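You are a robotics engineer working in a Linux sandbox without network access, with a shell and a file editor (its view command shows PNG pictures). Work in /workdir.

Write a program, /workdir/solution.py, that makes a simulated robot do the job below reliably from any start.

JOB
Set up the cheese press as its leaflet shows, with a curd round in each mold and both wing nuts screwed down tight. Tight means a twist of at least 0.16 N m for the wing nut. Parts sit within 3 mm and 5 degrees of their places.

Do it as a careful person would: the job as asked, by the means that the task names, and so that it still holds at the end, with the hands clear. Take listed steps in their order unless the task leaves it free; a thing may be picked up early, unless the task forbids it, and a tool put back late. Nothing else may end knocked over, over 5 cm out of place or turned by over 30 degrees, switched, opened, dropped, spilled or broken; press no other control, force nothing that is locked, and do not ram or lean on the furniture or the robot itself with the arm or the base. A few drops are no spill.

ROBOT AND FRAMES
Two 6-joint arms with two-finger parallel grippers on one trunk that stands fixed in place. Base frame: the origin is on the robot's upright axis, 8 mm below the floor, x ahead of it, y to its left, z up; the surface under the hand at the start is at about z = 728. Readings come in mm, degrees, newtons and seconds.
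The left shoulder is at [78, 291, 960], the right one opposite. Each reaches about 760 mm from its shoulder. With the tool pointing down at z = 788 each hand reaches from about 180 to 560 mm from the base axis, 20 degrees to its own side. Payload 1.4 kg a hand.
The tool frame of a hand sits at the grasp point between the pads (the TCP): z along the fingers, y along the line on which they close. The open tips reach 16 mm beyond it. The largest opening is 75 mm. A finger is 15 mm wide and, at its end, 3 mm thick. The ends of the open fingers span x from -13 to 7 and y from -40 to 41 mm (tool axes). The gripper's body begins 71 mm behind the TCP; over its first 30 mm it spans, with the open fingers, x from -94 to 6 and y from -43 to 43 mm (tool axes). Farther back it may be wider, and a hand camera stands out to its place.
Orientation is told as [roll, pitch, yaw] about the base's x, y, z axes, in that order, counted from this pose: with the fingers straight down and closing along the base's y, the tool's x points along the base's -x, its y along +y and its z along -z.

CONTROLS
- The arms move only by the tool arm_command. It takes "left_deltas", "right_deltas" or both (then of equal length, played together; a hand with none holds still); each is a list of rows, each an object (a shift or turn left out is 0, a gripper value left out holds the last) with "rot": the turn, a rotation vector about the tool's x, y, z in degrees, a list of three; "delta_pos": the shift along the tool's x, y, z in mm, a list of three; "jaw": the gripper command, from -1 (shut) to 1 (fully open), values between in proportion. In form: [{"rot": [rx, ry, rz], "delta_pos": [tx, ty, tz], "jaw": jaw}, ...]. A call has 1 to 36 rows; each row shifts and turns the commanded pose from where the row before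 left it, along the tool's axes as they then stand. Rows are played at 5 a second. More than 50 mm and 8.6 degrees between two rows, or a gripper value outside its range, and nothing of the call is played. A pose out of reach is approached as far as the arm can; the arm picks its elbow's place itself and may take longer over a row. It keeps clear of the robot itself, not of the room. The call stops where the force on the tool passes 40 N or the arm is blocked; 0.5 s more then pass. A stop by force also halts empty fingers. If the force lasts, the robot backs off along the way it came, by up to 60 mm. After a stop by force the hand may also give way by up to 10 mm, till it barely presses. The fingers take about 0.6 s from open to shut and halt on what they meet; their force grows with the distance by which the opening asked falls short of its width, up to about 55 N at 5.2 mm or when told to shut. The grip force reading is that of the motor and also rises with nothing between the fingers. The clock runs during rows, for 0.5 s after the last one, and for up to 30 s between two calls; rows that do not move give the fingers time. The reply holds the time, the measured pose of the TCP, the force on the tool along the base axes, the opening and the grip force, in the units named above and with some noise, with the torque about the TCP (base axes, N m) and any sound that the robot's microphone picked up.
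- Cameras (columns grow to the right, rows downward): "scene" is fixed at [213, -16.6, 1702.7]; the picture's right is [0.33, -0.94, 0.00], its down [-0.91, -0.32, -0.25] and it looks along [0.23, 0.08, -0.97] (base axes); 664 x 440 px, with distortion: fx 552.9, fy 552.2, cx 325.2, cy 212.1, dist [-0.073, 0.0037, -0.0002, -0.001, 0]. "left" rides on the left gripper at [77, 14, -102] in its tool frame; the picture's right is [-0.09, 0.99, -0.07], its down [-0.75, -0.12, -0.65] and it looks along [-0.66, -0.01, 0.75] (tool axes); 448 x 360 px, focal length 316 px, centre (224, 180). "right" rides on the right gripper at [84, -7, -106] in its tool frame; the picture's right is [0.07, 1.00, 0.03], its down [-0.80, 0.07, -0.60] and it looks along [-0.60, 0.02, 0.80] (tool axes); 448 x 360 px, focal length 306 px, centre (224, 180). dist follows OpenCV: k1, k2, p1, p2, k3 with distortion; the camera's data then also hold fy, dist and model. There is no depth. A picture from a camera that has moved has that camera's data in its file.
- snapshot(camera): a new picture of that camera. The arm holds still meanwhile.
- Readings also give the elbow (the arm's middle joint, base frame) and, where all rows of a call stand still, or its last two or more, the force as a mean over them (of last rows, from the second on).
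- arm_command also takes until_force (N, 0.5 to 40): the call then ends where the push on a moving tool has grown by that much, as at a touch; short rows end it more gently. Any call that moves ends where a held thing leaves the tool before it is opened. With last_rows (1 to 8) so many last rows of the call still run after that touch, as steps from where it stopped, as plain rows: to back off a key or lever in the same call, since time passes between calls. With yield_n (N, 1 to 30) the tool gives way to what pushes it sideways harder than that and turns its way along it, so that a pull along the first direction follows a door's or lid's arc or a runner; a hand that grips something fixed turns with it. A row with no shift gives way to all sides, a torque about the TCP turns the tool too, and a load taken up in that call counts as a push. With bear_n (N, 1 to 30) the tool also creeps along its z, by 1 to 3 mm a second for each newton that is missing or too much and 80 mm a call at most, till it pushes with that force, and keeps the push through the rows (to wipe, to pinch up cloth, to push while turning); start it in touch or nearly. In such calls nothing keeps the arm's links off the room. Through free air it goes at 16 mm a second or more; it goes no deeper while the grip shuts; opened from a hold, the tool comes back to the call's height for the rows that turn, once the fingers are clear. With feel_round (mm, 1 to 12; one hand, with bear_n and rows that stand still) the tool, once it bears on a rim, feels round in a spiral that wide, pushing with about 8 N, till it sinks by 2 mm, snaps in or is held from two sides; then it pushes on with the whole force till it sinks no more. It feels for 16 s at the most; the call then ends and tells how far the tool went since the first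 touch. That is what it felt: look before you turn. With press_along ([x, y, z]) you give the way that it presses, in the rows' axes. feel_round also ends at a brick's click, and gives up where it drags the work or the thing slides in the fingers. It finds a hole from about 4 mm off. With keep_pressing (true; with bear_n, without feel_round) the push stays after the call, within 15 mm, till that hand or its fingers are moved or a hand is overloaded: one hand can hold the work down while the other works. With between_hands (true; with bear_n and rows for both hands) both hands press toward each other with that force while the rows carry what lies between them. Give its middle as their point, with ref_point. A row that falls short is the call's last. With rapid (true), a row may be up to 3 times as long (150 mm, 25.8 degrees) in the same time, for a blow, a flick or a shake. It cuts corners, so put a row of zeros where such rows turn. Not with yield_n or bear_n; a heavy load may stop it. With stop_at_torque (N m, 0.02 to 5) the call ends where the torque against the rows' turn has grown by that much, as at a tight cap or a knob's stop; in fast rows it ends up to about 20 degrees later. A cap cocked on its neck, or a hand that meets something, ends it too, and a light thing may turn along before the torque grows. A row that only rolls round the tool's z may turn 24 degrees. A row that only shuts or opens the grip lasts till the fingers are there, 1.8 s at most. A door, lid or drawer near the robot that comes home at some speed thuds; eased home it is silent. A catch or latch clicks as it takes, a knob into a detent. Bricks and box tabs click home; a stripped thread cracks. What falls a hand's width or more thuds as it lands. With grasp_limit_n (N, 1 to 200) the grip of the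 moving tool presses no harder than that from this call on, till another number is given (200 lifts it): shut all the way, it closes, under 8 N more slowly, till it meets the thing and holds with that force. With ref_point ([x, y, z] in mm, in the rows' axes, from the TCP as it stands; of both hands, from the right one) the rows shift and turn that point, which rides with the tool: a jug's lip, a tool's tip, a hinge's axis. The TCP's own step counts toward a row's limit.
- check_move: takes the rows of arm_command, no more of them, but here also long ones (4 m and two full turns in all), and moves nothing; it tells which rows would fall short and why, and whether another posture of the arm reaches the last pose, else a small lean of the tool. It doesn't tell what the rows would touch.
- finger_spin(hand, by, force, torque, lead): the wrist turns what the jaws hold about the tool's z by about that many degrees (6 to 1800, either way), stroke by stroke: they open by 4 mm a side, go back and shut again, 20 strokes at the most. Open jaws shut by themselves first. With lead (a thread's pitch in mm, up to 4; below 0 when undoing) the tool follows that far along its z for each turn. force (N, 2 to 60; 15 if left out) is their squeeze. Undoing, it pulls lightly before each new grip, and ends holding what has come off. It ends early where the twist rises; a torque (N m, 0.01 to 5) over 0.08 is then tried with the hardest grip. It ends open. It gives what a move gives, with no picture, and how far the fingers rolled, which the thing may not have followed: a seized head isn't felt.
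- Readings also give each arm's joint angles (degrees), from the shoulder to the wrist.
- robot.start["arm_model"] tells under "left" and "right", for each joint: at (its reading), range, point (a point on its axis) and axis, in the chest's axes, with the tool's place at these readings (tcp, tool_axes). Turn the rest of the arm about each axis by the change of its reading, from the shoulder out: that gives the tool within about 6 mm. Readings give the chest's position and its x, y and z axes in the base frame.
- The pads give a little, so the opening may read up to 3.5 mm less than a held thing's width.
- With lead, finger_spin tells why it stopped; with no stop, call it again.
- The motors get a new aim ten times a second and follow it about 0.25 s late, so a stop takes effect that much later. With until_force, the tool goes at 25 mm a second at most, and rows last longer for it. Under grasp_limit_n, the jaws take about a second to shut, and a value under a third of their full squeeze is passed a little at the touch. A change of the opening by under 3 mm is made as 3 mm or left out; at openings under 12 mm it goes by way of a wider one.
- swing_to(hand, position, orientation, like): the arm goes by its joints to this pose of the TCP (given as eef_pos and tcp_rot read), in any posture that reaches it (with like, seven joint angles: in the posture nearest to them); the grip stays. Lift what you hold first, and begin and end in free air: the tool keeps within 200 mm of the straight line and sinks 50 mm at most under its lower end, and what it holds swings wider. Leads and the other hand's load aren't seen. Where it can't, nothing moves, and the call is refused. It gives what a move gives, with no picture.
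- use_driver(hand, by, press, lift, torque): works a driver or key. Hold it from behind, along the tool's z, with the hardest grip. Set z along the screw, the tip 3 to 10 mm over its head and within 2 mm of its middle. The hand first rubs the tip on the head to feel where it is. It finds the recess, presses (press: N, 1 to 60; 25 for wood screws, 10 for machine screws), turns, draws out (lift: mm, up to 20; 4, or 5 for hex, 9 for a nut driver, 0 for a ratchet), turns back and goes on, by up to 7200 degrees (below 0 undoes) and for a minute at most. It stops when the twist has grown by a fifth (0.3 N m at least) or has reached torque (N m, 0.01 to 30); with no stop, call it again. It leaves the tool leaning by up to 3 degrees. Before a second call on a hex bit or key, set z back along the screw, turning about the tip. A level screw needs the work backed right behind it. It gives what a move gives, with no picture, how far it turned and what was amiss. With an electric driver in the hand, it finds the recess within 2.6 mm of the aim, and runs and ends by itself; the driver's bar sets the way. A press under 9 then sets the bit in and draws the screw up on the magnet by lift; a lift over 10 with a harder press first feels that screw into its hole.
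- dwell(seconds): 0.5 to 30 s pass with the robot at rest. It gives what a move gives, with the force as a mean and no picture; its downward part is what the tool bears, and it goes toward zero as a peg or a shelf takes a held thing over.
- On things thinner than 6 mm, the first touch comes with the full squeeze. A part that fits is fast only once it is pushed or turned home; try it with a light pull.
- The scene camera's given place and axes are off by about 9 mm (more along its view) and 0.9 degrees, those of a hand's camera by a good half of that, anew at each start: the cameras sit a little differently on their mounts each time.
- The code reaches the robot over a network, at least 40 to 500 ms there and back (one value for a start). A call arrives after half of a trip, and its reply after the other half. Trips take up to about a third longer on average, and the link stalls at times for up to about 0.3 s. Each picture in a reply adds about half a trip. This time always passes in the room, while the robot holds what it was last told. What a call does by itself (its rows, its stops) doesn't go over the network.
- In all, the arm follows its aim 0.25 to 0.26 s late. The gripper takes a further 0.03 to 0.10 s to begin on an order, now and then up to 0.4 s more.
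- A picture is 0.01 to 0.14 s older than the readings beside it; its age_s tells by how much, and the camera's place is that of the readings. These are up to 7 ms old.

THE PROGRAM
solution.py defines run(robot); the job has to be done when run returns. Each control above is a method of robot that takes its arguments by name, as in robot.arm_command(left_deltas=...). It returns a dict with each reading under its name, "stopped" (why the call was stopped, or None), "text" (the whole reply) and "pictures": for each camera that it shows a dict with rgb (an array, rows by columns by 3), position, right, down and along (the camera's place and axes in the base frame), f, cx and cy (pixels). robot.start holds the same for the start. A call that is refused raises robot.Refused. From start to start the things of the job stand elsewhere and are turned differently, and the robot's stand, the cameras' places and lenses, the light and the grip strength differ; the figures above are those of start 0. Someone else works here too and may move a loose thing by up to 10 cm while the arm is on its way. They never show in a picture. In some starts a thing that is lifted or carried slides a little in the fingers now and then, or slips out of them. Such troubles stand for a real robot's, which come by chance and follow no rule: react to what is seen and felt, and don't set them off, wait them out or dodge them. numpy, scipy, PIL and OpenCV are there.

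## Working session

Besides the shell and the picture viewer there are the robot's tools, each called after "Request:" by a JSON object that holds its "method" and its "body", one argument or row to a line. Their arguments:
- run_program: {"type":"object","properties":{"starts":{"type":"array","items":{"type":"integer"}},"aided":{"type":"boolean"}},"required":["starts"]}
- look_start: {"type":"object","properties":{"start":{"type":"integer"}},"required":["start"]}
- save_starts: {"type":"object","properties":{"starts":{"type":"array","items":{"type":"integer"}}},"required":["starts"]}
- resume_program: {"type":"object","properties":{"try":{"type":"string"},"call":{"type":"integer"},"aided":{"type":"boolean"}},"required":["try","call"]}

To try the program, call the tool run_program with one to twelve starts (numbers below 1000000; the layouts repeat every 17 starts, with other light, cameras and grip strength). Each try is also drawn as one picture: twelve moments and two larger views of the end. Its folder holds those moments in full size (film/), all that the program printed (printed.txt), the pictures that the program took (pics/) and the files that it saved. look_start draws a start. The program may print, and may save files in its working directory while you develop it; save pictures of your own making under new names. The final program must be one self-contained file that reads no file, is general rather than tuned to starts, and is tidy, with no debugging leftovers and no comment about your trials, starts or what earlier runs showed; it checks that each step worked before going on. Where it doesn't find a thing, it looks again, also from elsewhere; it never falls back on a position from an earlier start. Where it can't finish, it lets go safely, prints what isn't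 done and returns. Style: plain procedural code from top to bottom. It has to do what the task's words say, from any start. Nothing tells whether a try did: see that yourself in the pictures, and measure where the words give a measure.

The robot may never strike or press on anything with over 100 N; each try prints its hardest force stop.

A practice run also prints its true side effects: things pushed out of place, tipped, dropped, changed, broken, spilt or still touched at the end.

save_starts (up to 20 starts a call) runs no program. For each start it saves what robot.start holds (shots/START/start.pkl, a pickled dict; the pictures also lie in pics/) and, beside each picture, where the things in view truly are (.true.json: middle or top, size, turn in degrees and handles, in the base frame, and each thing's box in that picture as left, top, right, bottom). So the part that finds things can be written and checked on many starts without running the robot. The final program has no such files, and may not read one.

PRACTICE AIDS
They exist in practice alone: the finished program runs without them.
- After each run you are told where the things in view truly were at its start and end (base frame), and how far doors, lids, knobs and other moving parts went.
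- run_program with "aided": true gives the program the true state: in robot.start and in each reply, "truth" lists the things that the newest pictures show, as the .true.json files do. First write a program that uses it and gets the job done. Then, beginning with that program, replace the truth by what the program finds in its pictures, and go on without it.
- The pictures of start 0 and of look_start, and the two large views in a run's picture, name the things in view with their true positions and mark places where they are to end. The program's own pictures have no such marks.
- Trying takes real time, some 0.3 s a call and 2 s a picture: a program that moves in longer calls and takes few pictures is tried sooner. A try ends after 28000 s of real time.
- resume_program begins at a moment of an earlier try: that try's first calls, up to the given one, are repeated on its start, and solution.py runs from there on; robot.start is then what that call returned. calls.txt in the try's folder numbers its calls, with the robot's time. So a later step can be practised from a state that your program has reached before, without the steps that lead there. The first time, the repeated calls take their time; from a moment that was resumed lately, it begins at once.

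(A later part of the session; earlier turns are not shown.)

View /workdir/dev/m0.png

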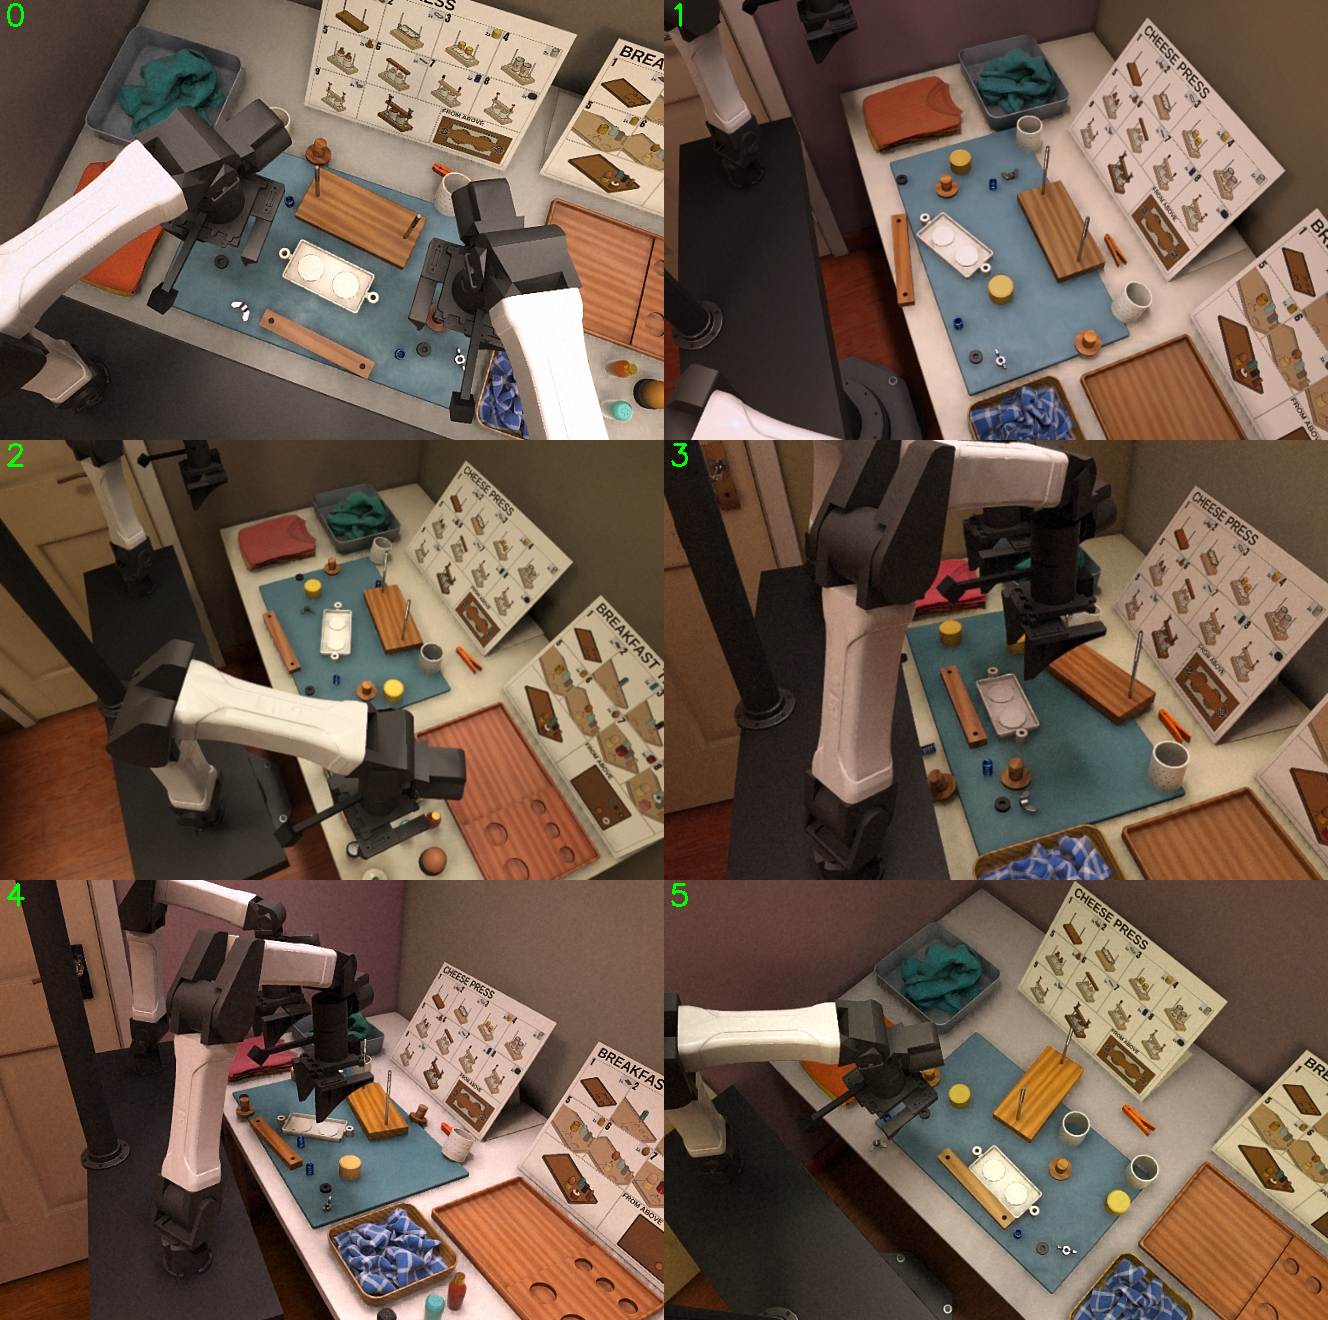

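View /workdir/dev/m1.png

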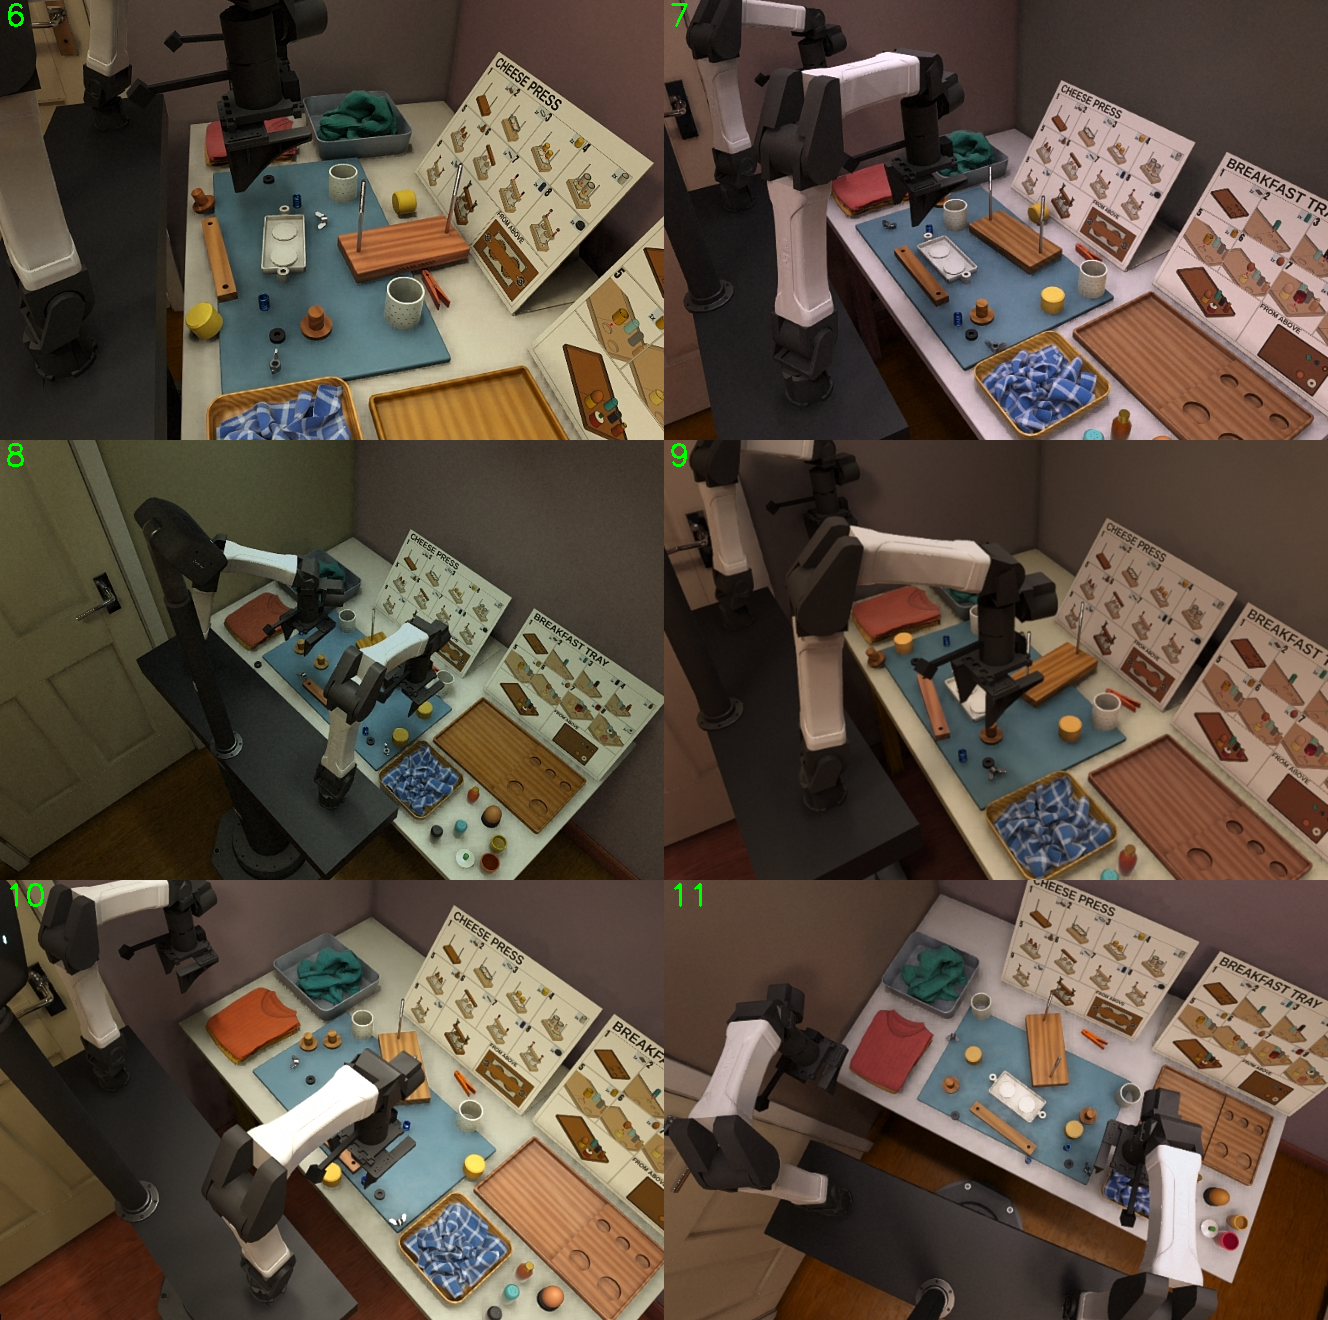

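View /workdir/dev/m2.png

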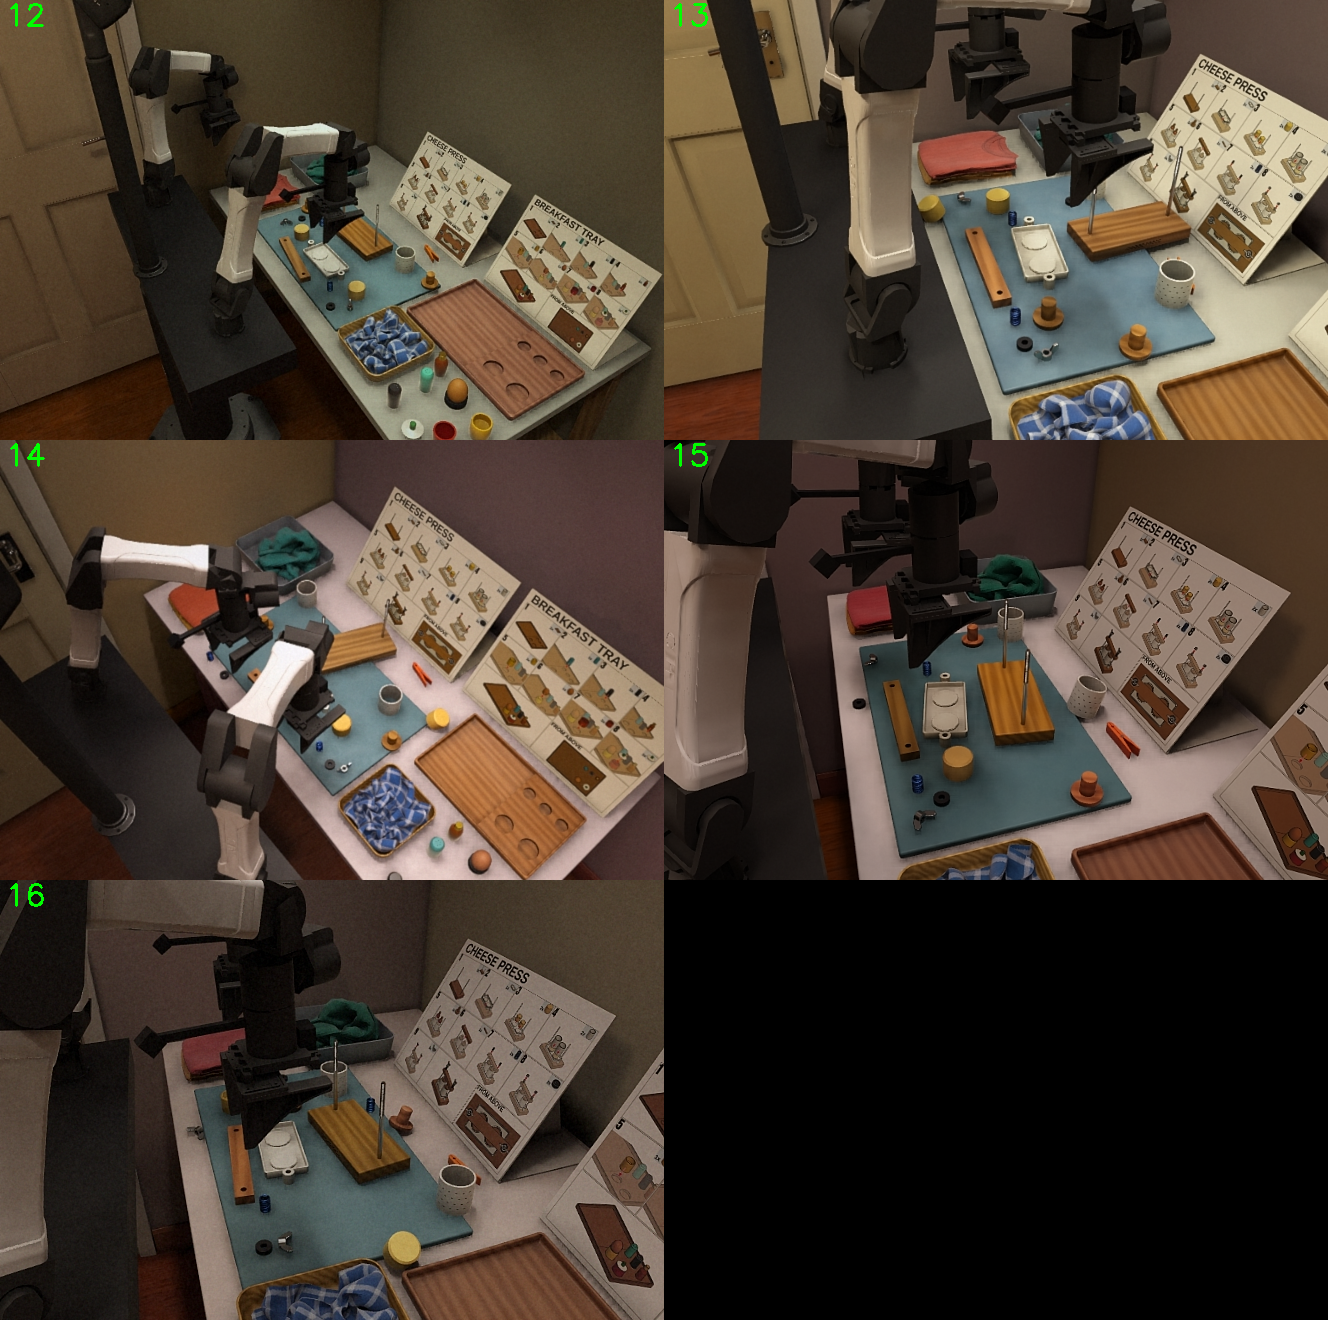

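```bash
cd /workdir; free -g; pip list 2>/dev/null | head -50; which gcc g++ clang; cat > dev/kin.py <<'E'
import numpy as np, pickle, time
from scipy.spatial.transform import Rotation as Rot
R0 = np.diag([-1.0, 1.0, -1.0])
def rv(v): return Rot.from_rotvec(np.asarray(v,float)).as_matrix()
def rpy2R(r): return Rot.from_euler('xyz', r, degrees=True).as_matrix() @ R0
def R2rpy(R): return Rot.from_matrix(R @ R0).as_euler('xyz', degrees=True)
def fk(model, q, chest=np.array([0,0,960.1])):
    R=np.eye(3); t=np.zeros(3)
    for i in range(7):
        a=np.array(model['axis'][i]); 
        if not a.any(): continue
        p=np.array(model['point'][i]); r=rv(a/np.linalg.norm(a)*np.radians(q[i]-model['at'][i]))
        t=t+R@(p-r@p); R=R@r
    return R@np.array(model['tcp'])+t+chest, R@np.array(model['tool_axes']).T
def pose(r,h): return np.array(r[h+'_eef_pos']), rpy2R(r[h+'_tcp_rot'])
def rows_to(p0,Ra,p1,Rb,step=40,ast=8):
    w=Rot.from_matrix(Ra.T@Rb).as_rotvec()
    n=int(max(1,np.ceil(np.linalg.norm(p1-p0)/step),np.ceil(np.degrees(np.linalg.norm(w))/ast)))
    return [dict(delta_pos=((Ra@rv(w*i/n)).T@(p1-p0)/n).tolist(),rot=np.degrees(w/n).tolist()) for i in range(n)]
E
cat dev/kin.py > solution.py; cat >> solution.py <<'E'
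def run(robot):
    log=[]
    def show(tag,r,h='left'):
        log.append((tag,r))
        print(tag,r['clock'],r[h+'_eef_pos'],r[h+'_tcp_rot'],r[h+'_joint angles'],r[h+'_contact_force'],r[h+'_grip_width'],r['stopped'],list(r['pictures']))
    print([a for a in dir(robot) if a[0]!='_'])
    show('start',robot.start)
    t=time.time()
    r=robot.arm_command(left_deltas=[{}]); show('zero',r); print(r['text']); print(time.time()-t)
    for i in range(3):
        r=robot.arm_command(left_deltas=[{}]); show('zero',r)
    for i in range(6):
        r=robot.arm_command(left_deltas=[{'delta_pos':[-1,0,0]}]); show('x1',r)
    for i in range(6):
        r=robot.arm_command(left_deltas=[{'delta_pos':[1,0,0]}]); show('x-1',r)
    r=robot.arm_command(left_deltas=[{'delta_pos':[-30,0,0]}]*3); show('x90',r)
    r=robot.arm_command(left_deltas=[{}]); show('zero',r)
    r=robot.arm_command(left_deltas=[{'delta_pos':[30,0,0]}]*3); show('x-90',r)
    r=robot.arm_command(left_deltas=[{}]); show('zero',r)
    t=time.time();r=robot.snapshot(camera='left'); show('snap',r); print(r['text'],time.time()-t); print(r.keys())
    r=robot.swing_to(hand='right',position=[250,-400,1000],orientation=[0,0,0]); show('swingR',r,'right'); print(r['text'])
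    print(robot.check_move(left_deltas=[{'delta_pos':[-400,0,0]}])['text'])
    for pos,ori in [([540,130,960],[0,-35,-20]),([560,60,960],[0,-45,-20]),([420,60,960],[0,0,-20]),([350,60,850],[0,0,0]),([330,200,820],[0,0,0]),([260,140,800],[0,0,0])]:
        try:
            r=robot.swing_to(hand='left',position=pos,orientation=ori); show('swing %s %s'%(pos,ori),r)
            r=robot.snapshot(camera='left'); show('snap',r)
        except robot.Refused as e: print('refused',e)
    r=robot.snapshot(camera='scene'); show('snap',r)
    pickle.dump(log,open('log.pkl','wb'))
E
```

```text
               total        used        free      shared  buff/cache   available
Mem:               3           0           3           0           0           3
Swap:              0           0           0which: no gcc in (/usr/local/sbin:/usr/local/bin:/usr/sbin:/usr/bin:/sbin:/bin)
which: no g++ in (/usr/local/sbin:/usr/local/bin:/usr/sbin:/usr/bin:/sbin:/bin)
which: no clang in (/usr/local/sbin:/usr/local/bin:/usr/sbin:/usr/bin:/sbin:/bin)
```

Request:
{"method": "run_program", "body": {
  "starts": [0],
  "aided": true
}}

```text
start 0: the program crashed; ended at 24 s after 21 calls; force stops 0; side effects: none; picture: runs/003_start0/film.png
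truly, at the start (base frame, mm): press base middle [468.0, -3.0, 829.0], turned -97.0 degrees; drip pan middle [350.0, 17.0, 752.0], turned 83.0 degrees; pressure bar middle [234.0, -2.0, 750.0], turned -97.0 degrees; curd round middle [386.0, 215.0, 760.0], turned 84.0 degrees; cheese mold middle [575.0, 203.0, 764.0], turned -162.0 degrees; wooden follower middle [567.0, 111.0, 756.0], turned -108.0 degrees; blue spring middle [455.0, 128.0, 754.0], turned 167.0 degrees; thick washer middle [311.0, 205.0, 746.0], turned -27.0 degrees; curd round middle [452.0, -211.0, 760.0], turned -65.0 degrees; cheese mold middle [562.0, -147.0, 766.0], turned -108.0 degrees; wooden follower middle [346.0, -187.0, 762.0], turned -1.0 degrees; blue spring middle [264.0, -142.0, 754.0], turned -14.0 degrees; thick washer middle [285.0, -180.0, 746.0], turned -134.0 degrees; wing nut middle [245.0, 138.0, 750.0], turned -119.0 degrees; wing nut middle [289.0, -242.0, 752.0], turned 33.0 degrees; blue work board middle [376.0, 9.0, 735.0], turned -90.0 degrees
truly, at the end (base frame, mm): press base middle [468.0, -3.0, 829.0], turned -97.0 degrees; drip pan middle [350.0, 17.0, 752.0], turned 83.0 degrees; pressure bar middle [234.0, -2.0, 750.0], turned -97.0 degrees; curd round middle [386.0, 215.0, 760.0], turned 84.0 degrees; cheese mold middle [575.0, 203.0, 764.0], turned -162.0 degrees; wooden follower middle [567.0, 111.0, 756.0], turned -108.0 degrees; blue spring middle [455.0, 128.0, 754.0], turned 167.0 degrees; thick washer middle [311.0, 205.0, 746.0], turned -27.0 degrees; curd round middle [452.0, -211.0, 760.0], turned -65.0 degrees; cheese mold middle [562.0, -147.0, 766.0], turned -108.0 degrees; wooden follower middle [346.0, -187.0, 762.0], turned -1.0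 degrees; blue spring middle [264.0, -142.0, 754.0], turned -14.0 degrees; thick washer middle [285.0, -180.0, 746.0], turned -134.0 degrees; wing nut middle [245.0, 138.0, 750.0], turned -119.0 degrees; wing nut middle [289.0, -242.0, 752.0], turned 33.0 degrees; blue work board middle [376.0, 9.0, 735.0], turned -90.0 degrees
.5, -0.4] [27.9, 10.2, 0.0, 88.5, 81.2, 90.6, 27.5] [-1.4, 1.8, -2.2] 75.1 None []
x1 7.7 [298.5, 153.2, 1001.7] [0.5, -0.4, -0.4] [27.8, 10.2, 0.0, 88.5, 81.2, 90.6, 27.4] [-3.4, 1.5, -2.2] 75.1 None []
x1 8.8 [298.4, 153.1, 1001.7] [0.5, -0.4, -0.4] [27.9, 10.2, 0.0, 88.5, 81.2, 90.6, 27.5] [-4.1, 1.4, -2.8] 75.1 None []
x1 9.9 [298.8, 153.1, 1001.7] [0.5, -0.4, -0.4] [27.8, 10.2, 0.0, 88.4, 81.2, 90.6, 27.4] [-3.1, 1.7, -2.0] 75.1 None []
x1 11.0 [299.6, 152.8, 1001.7] [0.5, -0.5, -0.4] [27.8, 10.3, 0.0, 88.3, 81.2, 90.6, 27.4] [-4.3, 1.6, -2.3] 75.1 None []
x-1 12.1 [300.0, 152.6, 1001.7] [0.5, -0.5, -0.4] [27.8, 10.4, 0.0, 88.1, 81.2, 90.6, 27.4] [-2.9, 1.2, -1.1] 75.1 None []
x-1 13.2 [300.0, 152.4, 1001.8] [0.4, -0.5, -0.4] [27.8, 10.4, 0.0, 88.1, 81.2, 90.6, 27.4] [-2.6, 1.3, -2.2] 75.1 None []
x-1 14.4 [299.7, 152.1, 1001.9] [0.4, -0.5, -0.4] [27.9, 10.4, 0.0, 88.1, 81.2, 90.6, 27.5] [-2.6, 0.7, -1.2] 75.1 None []
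x-1 15.5 [299.7, 152.1, 1002.0] [0.4, -0.5, -0.4] [27.9, 10.4, 0.0, 88.1, 81.2, 90.6, 27.5] [-0.4, 0.7, -0.4] 75.1 None []
x-1 16.6 [299.6, 152.0, 1002.0] [0.4, -0.5, -0.5] [27.9, 10.4, 0.0, 88.1, 81.2, 90.6, 27.5] [-0.1, 0.1, -1.4] 75.1 None []
x-1 17.7 [299.5, 151.8, 1002.0] [0.4, -0.5, -0.5] [28.0, 10.4, 0.0, 88.1, 81.2, 90.6, 27.5] [0.2, -1.0, 0.5] 75.1 None []
x90 19.2 [388.2, 148.8, 1001.4] [0.0, -1.8, 0.0] [22.4, 29.0, 0.0, 62.9, 86.5, 90.7, 22.4] [-5.1, 2.0, -3.0] 75.1 None []
zero 20.4 [383.9, 151.0, 1002.5] [0.4, -0.8, -0.3] [22.4, 29.0, 0.0, 62.8, 87.6, 90.7, 22.1] [-5.9, 1.0, -3.5] 75.1 None []
x-90 21.9 [297.0, 155.9, 1001.9] [1.0, 0.7, -1.2] [27.6, 10.8, 0.0, 87.8, 82.4, 90.6, 26.5] [3.1, -0.4, 2.0] 75.1 None []
zero 23.0 [299.5, 154.1, 1000.7] [0.8, 0.1, -0.7] [27.7, 10.8, 0.0, 88.1, 81.5, 90.6, 26.9] [3.2, 0.0, 2.3] 75.1 None []
Traceback (most recent call last):
  File "solution.py", line 39, in run
    t=time.time();r=robot.snapshot(camera='left'); show('snap',r); print(r['text'],time.time()-t); print(r.keys())
                                                   ~~~~^^^^^^^^^^
  File "solution.py", line 24, in show
    print(tag,r['clock'],r[h+'_eef_pos'],r[h+'_tcp_rot'],r[h+'_joint angles'],r[h+'_contact_force'],r[h+'_grip_width'],r['stopped'],list(r['pictures']))
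              ~^^^^^^^^^
KeyError: 'clock'
```

```bash
cd /workdir; head -40 runs/003_start0/printed.txt; head -5 runs/003_start0/calls.txt; ls runs/003_start0 runs/003_start0/*/; sed -i "s/        print(tag,r\['clock'\]/        if 'clock' in r: print(tag,r['clock']/" solution.py; sed -i "s/range(6)/range(0)/; s/range(3):/range(0):/" solution.py
```

```text
['Refused', 'start']
start 0.0 [298.0, 152.2, 1001.8] [0.5, -0.5, -0.5] [28.0, 10.1, 0.0, 88.5, 81.2, 90.6, 27.5] [0.0, 0.0, -0.2] 75.1 None ['scene', 'right', 'left']
zero 0.9 [298.0, 152.4, 1001.8] [0.5, -0.5, -0.5] [28.0, 10.1, 0.0, 88.5, 81.2, 90.6, 27.5] [-0.6, 0.4, -0.7] 75.1 None []
clock: 0.9
left_eef_pos: [298.0, 152.4, 1001.8]
left_tcp_rot: [0.5, -0.5, -0.5]
left_contact_force: [-0.6, 0.4, -0.7]
left_mean force: [-0.28, 0.18, -0.11]
left_wrist_torque: [-0.01, 0.05, -0.04]
left_grip_width: 75.1
left_finger_force: 0.1
left_joint angles: [28.0, 10.1, 0.0, 88.5, 81.2, 90.6, 27.5]
left_elbow: [119.1, 269.2, 1220.0]
right_eef_pos: [292.5, -159.0, 1007.3]
right_tcp_rot: [0.6, 0.4, 0.4]
right_contact_force: [0.4, 0.3, -0.2]
right_mean force: [-0.35, 0.08, -0.17]
right_wrist_torque: [0.0, -0.02, 0.01]
right_grip_width: 75.1
right_finger_force: 0.1
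right_joint angles: [26.7, 8.8, 0.0, 89.0, 82.4, 89.3, 26.3]
right_elbow: [113.9, -272.9, 1220.8]
left joints allow a turn about the tool's z of: [150.0, -90.0]
chest position: [0.0, -0.1, 960.1]
chest axes: [[1.0, 0.0, 0.0], [0.0, 1.0, 0.0], [0.0, 0.0, 1.0]]
0.6217138767242432
zero 2.0 [298.0, 152.4, 1001.8] [0.5, -0.5, -0.5] [28.0, 10.1, 0.0, 88.5, 81.2, 90.6, 27.5] [-0.5, -0.5, 0.1] 75.1 None []
zero 3.2 [298.0, 152.4, 1001.8] [0.5, -0.5, -0.5] [28.0, 10.1, 0.0, 88.5, 81.2, 90.6, 27.5] [0.5, -0.5, -0.8] 75.1 None []
zero 4.3 [298.0, 152.4, 1001.8] [0.5, -0.5, -0.5] [28.0, 10.1, 0.0, 88.5, 81.2, 90.6, 27.5] [-0.3, -0.5, -0.4] 75.1 None []
x1 5.4 [298.1, 152.6, 1001.7] [0.5, -0.5, -0.5] [28.0, 10.2, 0.0, 88.5, 81.2, 90.6, 27.5] [-0.9, 0.8, -1.2] 75.1 None []
x1 6.5 [298.3, 152.9, 1001.8] [0.5, -0.5, -0.4] [27.9, 10.2, 0.0, 88.5, 81.2, 90.6, 27.5] [-1.4, 1.8, -2.2] 75.1 None []
x1 7.7 [298.5, 153.2, 1001.7] [0.5, -0.4, -0.4] [27.8, 10.2, 0.0, 88.5, 81.2, 90.6, 27.4] [-3.4, 1.5, -2.2] 75.1 None []
x1 8.8 [298.4, 153.1, 1001.7] [0.5, -0.4, -0.4] [27.9, 10.2, 0.0, 88.5, 81.2, 90.6, 27.5] [-4.1, 1.4, -2.8] 75.1 None []
x1 9.9 [298.8, 153.1, 1001.7] [0.5, -0.4, -0.4] [27.8, 10.2, 0.0, 88.4, 81.2, 90.6, 27.4] [-3.1, 1.7, -2.0] 75.1 None []
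x1 11.0 [299.6, 152.8, 1001.7] [0.5, -0.5, -0.4] [27.8, 10.3, 0.0, 88.3, 81.2, 90.6, 27.4] [-4.3, 1.6, -2.3] 75.1 None []
x-1 12.1 [300.0, 152.6, 1001.7] [0.5, -0.5, -0.4] [27.8, 10.4, 0.0, 88.1, 81.2, 90.6, 27.4] [-2.9, 1.2, -1.1] 75.1 None []
x-1 13.2 [300.0, 152.4, 1001.8] [0.4, -0.5, -0.4] [27.8, 10.4, 0.0, 88.1, 81.2, 90.6, 27.4] [-2.6, 1.3, -2.2] 75.1 None []
x-1 14.4 [299.7, 152.1, 1001.9] [0.4, -0.5, -0.4] [27.9, 10.4, 0.0, 88.1, 81.2, 90.6, 27.5] [-2.6, 0.7, -1.2] 75.1 None []
x-1 15.5 [299.7, 152.1, 1002.0] [0.4, -0.5, -0.4] [27.9, 10.4, 0.0, 88.1, 81.2, 90.6, 27.5] [-0.4, 0.7, -0.4] 75.1 None []
x-1 16.6 [299.6, 152.0, 1002.0] [0.4, -0.5, -0.5] [27.9, 10.4, 0.0, 88.1, 81.2, 90.6, 27.5] [-0.1, 0.1, -1.4] 75.1 None []
1 0.9 s arm_command
2 2.0 s arm_command
3 3.2 s arm_command
4 4.3 s arm_command
5 5.4 s arm_command
runs/003_start0:
calls.txt
film
film.png
pics
printed.txt
solution.py

runs/003_start0/film/:
00_0s.png
01_0s.png
02_5s.png
03_5s.png
04_11s.png
05_11s.png
06_17s.png
07_17s.png
08_22s.png
09_22s.png
10_24s.png
11_24s.png

runs/003_start0/pics/:
000_left.json
000_left.png
000_right.json
000_right.png
000_scene.json
000_scene.png
025_left.json
025_left.png
```

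Request:
{"method": "run_program", "body": {
  "starts": [0],
  "aided": true
}}

```text
start 0: the program ran to its end; ended at 20 s after 20 calls; force stops 0; side effects: none; picture: runs/004_start0/film.png
truly, at the start (base frame, mm): press base middle [468.0, -3.0, 829.0], turned -97.0 degrees; drip pan middle [350.0, 17.0, 752.0], turned 83.0 degrees; pressure bar middle [234.0, -2.0, 750.0], turned -97.0 degrees; curd round middle [386.0, 215.0, 760.0], turned 84.0 degrees; cheese mold middle [575.0, 203.0, 764.0], turned -162.0 degrees; wooden follower middle [567.0, 111.0, 756.0], turned -108.0 degrees; blue spring middle [455.0, 128.0, 754.0], turned 167.0 degrees; thick washer middle [311.0, 205.0, 746.0], turned -27.0 degrees; curd round middle [452.0, -211.0, 760.0], turned -65.0 degrees; cheese mold middle [562.0, -147.0, 766.0], turned -108.0 degrees; wooden follower middle [346.0, -187.0, 762.0], turned -1.0 degrees; blue spring middle [264.0, -142.0, 754.0], turned -14.0 degrees; thick washer middle [285.0, -180.0, 746.0], turned -134.0 degrees; wing nut middle [245.0, 138.0, 750.0], turned -119.0 degrees; wing nut middle [289.0, -242.0, 752.0], turned 33.0 degrees; blue work board middle [376.0, 9.0, 735.0], turned -90.0 degrees
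truly, at the end (base frame, mm): press base middle [468.0, -3.0, 829.0], turned -97.0 degrees; drip pan middle [345.0, 69.0, 752.0], turned 83.0 degrees; pressure bar middle [234.0, -2.0, 750.0], turned -97.0 degrees; curd round middle [386.0, 215.0, 760.0], turned 84.0 degrees; cheese mold middle [575.0, 203.0, 764.0], turned -162.0 degrees; wooden follower middle [567.0, 111.0, 756.0], turned -108.0 degrees; blue spring middle [455.0, 128.0, 754.0], turned 167.0 degrees; thick washer middle [311.0, 205.0, 746.0], turned -27.0 degrees; curd round middle [452.0, -211.0, 760.0], turned -65.0 degrees; cheese mold middle [562.0, -147.0, 766.0], turned -108.0 degrees; wooden follower middle [346.0, -187.0, 762.0], turned -1.0 degrees; blue spring middle [264.0, -143.0, 754.0], turned -14.0 degrees; thick washer middle [285.0, -180.0, 746.0], turned -134.0 degrees; wing nut middle [247.0, 141.0, 749.0], turned -119.0 degrees; wing nut middle [289.0, -242.0, 752.0], turned 33.0 degrees; blue work board middle [376.0, 9.0, 735.0], turned -90.0 degrees
, -90.0]
chest position: [0.0, -0.1, 960.1]
chest axes: [[1.0, 0.0, 0.0], [0.0, 1.0, 0.0], [0.0, 0.0, 1.0]]
0.6730272769927979
x90 2.5 [388.0, 148.8, 1001.6] [0.0, -1.8, 0.0] [22.4, 28.9, 0.0, 62.9, 86.5, 90.7, 22.4] [-4.3, 1.3, -2.6] 75.1 None []
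zero 3.6 [385.4, 150.2, 1002.1] [0.3, -1.2, -0.3] [22.4, 28.9, 0.0, 62.9, 87.2, 90.7, 22.1] [-4.1, 1.7, -1.9] 75.1 None []
x-90 5.1 [297.3, 155.4, 1001.7] [1.1, 0.7, -1.2] [27.7, 10.9, 0.0, 87.8, 82.3, 90.6, 26.5] [3.0, -1.5, 2.0] 75.1 None []
zero 6.2 [300.3, 153.4, 1000.6] [0.7, -0.1, -0.8] [27.7, 10.9, 0.0, 87.9, 81.4, 90.6, 26.9] [4.4, -1.9, 2.1] 75.1 None []
taken 0.5643355846405029
dict_keys(['stopped', 'text', 'taken', 'truth', 'pictures'])
swingR 8.5 [251.6, -398.5, 1000.2] [0.1, 0.4, -2.4] [-23.0, -3.0, 0.0, 103.0, 80.4, 90.0, -20.6] [2.8, -0.2, 0.7] 75.1 None []
clock: 8.5
left_eef_pos: [300.4, 153.3, 1000.6]
left_tcp_rot: [0.7, -0.1, -0.8]
left_contact_force: [3.6, -1.5, 1.5]
left_wrist_torque: [-0.01, 0.06, -0.06]
left_grip_width: 75.1
left_finger_force: 0.1
left_joint angles: [27.7, 10.9, 0.0, 87.9, 81.4, 90.6, 26.9]
left_elbow: [121.9, 267.0, 1219.0]
right_eef_pos: [251.6, -398.5, 1000.2]
right_tcp_rot: [0.1, 0.4, -2.4]
right_contact_force: [2.8, -0.2, 0.7]
right_wrist_torque: [0.02, 0.01, -0.05]
right_grip_width: 75.1
right_finger_force: 0.1
right_joint angles: [-23.0, -3.0, 0.0, 103.0, 80.4, 90.0, -20.6]
right_elbow: [66.0, -301.9, 1224.0]
chest position: [0.0, -0.1, 960.1]
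chest axes: [[1.0, -0.0001, 0.0], [0.0001, 1.0, 0.0], [0.0, 0.0, 1.0]]
left hand would fall short: row 1 (row 1: joint 4 at its end (1 is at the shoulder); short by 311.0 mm and 0.0 degrees; no clear posture reaches the last pose from here)
swing [540, 130, 960] [0, -35, -20] 10.3 [522.1, 137.1, 949.1] [-1.0, -30.6, -16.6] [19.4, 30.3, 0.0, 75.6, 43.5, 90.4, 2.4] [-5.4, 2.2, -2.3] 75.1 None []
swing [560, 60, 960] [0, -45, -20] 12.1 [549.4, 58.3, 963.7] [-0.2, -43.4, -22.0] [26.9, 32.4, 0.0, 74.6, 29.8, 93.1, 3.6] [-3.0, -0.4, 0.2] 75.1 None []
refused it found no way there; nothing moved
swing [350, 60, 850] [0, 0, 0] 14.4 [358.6, 56.2, 850.1] [-0.8, -2.6, -3.8] [36.1, 35.4, 0.0, 87.6, 54.4, 90.8, 32.3] [-0.7, 0.4, 1.2] 75.1 None []
swing [330, 200, 820] [0, 0, 0] 16.4 [323.0, 202.4, 817.1] [1.3, 2.5, 1.9] [17.6, 24.0, 0.0, 115.1, 43.6, 90.4, 19.5] [2.6, -1.3, -1.4] 75.1 None []
swing [260, 140, 800] [0, 0, 0] 18.4 [254.4, 145.4, 796.8] [1.3, 2.0, -1.9] [33.2, 20.1, 0.0, 126.7, 35.6, 90.1, 31.4] [2.9, -1.9, -1.6] 75.1 None []
```

```bash
cd /workdir; grep -v -E '^(left|right|chest)' runs/004_start0/printed.txt | cut -c1-600; ls runs/004_start0/pics
```

```text
['Refused', 'start']
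start 0.0 [298.0, 152.2, 1001.8] [0.5, -0.5, -0.5] [28.0, 10.1, 0.0, 88.5, 81.2, 90.6, 27.5] [0.0, 0.0, -0.2] 75.1 None ['scene', 'right', 'left']
zero 0.9 [298.0, 152.4, 1001.8] [0.5, -0.5, -0.5] [28.0, 10.1, 0.0, 88.5, 81.2, 90.6, 27.5] [-0.6, 0.4, -0.7] 75.1 None []
clock: 0.9
0.6730272769927979
x90 2.5 [388.0, 148.8, 1001.6] [0.0, -1.8, 0.0] [22.4, 28.9, 0.0, 62.9, 86.5, 90.7, 22.4] [-4.3, 1.3, -2.6] 75.1 None []
zero 3.6 [385.4, 150.2, 1002.1] [0.3, -1.2, -0.3] [22.4, 28.9, 0.0, 62.9, 87.2, 90.7, 22.1] [-4.1, 1.7, -1.9] 75.1 None []
x-90 5.1 [297.3, 155.4, 1001.7] [1.1, 0.7, -1.2] [27.7, 10.9, 0.0, 87.8, 82.3, 90.6, 26.5] [3.0, -1.5, 2.0] 75.1 None []
zero 6.2 [300.3, 153.4, 1000.6] [0.7, -0.1, -0.8] [27.7, 10.9, 0.0, 87.9, 81.4, 90.6, 26.9] [4.4, -1.9, 2.1] 75.1 None []
taken 0.5643355846405029
dict_keys(['stopped', 'text', 'taken', 'truth', 'pictures'])
swingR 8.5 [251.6, -398.5, 1000.2] [0.1, 0.4, -2.4] [-23.0, -3.0, 0.0, 103.0, 80.4, 90.0, -20.6] [2.8, -0.2, 0.7] 75.1 None []
clock: 8.5
swing [540, 130, 960] [0, -35, -20] 10.3 [522.1, 137.1, 949.1] [-1.0, -30.6, -16.6] [19.4, 30.3, 0.0, 75.6, 43.5, 90.4, 2.4] [-5.4, 2.2, -2.3] 75.1 None []
swing [560, 60, 960] [0, -45, -20] 12.1 [549.4, 58.3, 963.7] [-0.2, -43.4, -22.0] [26.9, 32.4, 0.0, 74.6, 29.8, 93.1, 3.6] [-3.0, -0.4, 0.2] 75.1 None []
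refused it found no way there; nothing moved
swing [350, 60, 850] [0, 0, 0] 14.4 [358.6, 56.2, 850.1] [-0.8, -2.6, -3.8] [36.1, 35.4, 0.0, 87.6, 54.4, 90.8, 32.3] [-0.7, 0.4, 1.2] 75.1 None []
swing [330, 200, 820] [0, 0, 0] 16.4 [323.0, 202.4, 817.1] [1.3, 2.5, 1.9] [17.6, 24.0, 0.0, 115.1, 43.6, 90.4, 19.5] [2.6, -1.3, -1.4] 75.1 None []
swing [260, 140, 800] [0, 0, 0] 18.4 [254.4, 145.4, 796.8] [1.3, 2.0, -1.9] [33.2, 20.1, 0.0, 126.7, 35.6, 90.1, 31.4] [2.9, -1.9, -1.6] 75.1 None []
000_left.json
000_left.png
000_right.json
000_right.png
000_scene.json
000_scene.png
007_left.json
007_left.png
012_left.json
012_left.png
014_left.json
014_left.png
017_left.json
017_left.png
020_left.json
020_left.png
022_left.json
022_left.png
023_scene.json
023_scene.png
```

```bash
cd /workdir; cat > dev/mont.py <<'E'
import sys,cv2,numpy as np,os
# mont.py out cols scale files...
out,cols,sc=sys.argv[1],int(sys.argv[2]),float(sys.argv[3])
ims=[]
for f in sys.argv[4:]:
    im=cv2.imread(f); im=cv2.resize(im,(int(448*sc),int(360*sc)),interpolation=cv2.INTER_CUBIC if im.shape[1]<448*sc else cv2.INTER_AREA)
    cv2.putText(im,os.path.basename(f)[:-4],(4,im.shape[0]-6),0,.5,(0,255,0),1); ims.append(im)
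while len(ims)%cols: ims.append(ims[0]*0)
cv2.imwrite(out,np.vstack([np.hstack(ims[i:i+cols]) for i in range(0,len(ims),cols)]))
E
python3 dev/mont.py dev/v.png 2 2 runs/004_start0/pics/0{12,14,17,22}_left.png
```

```text
(no output)
```

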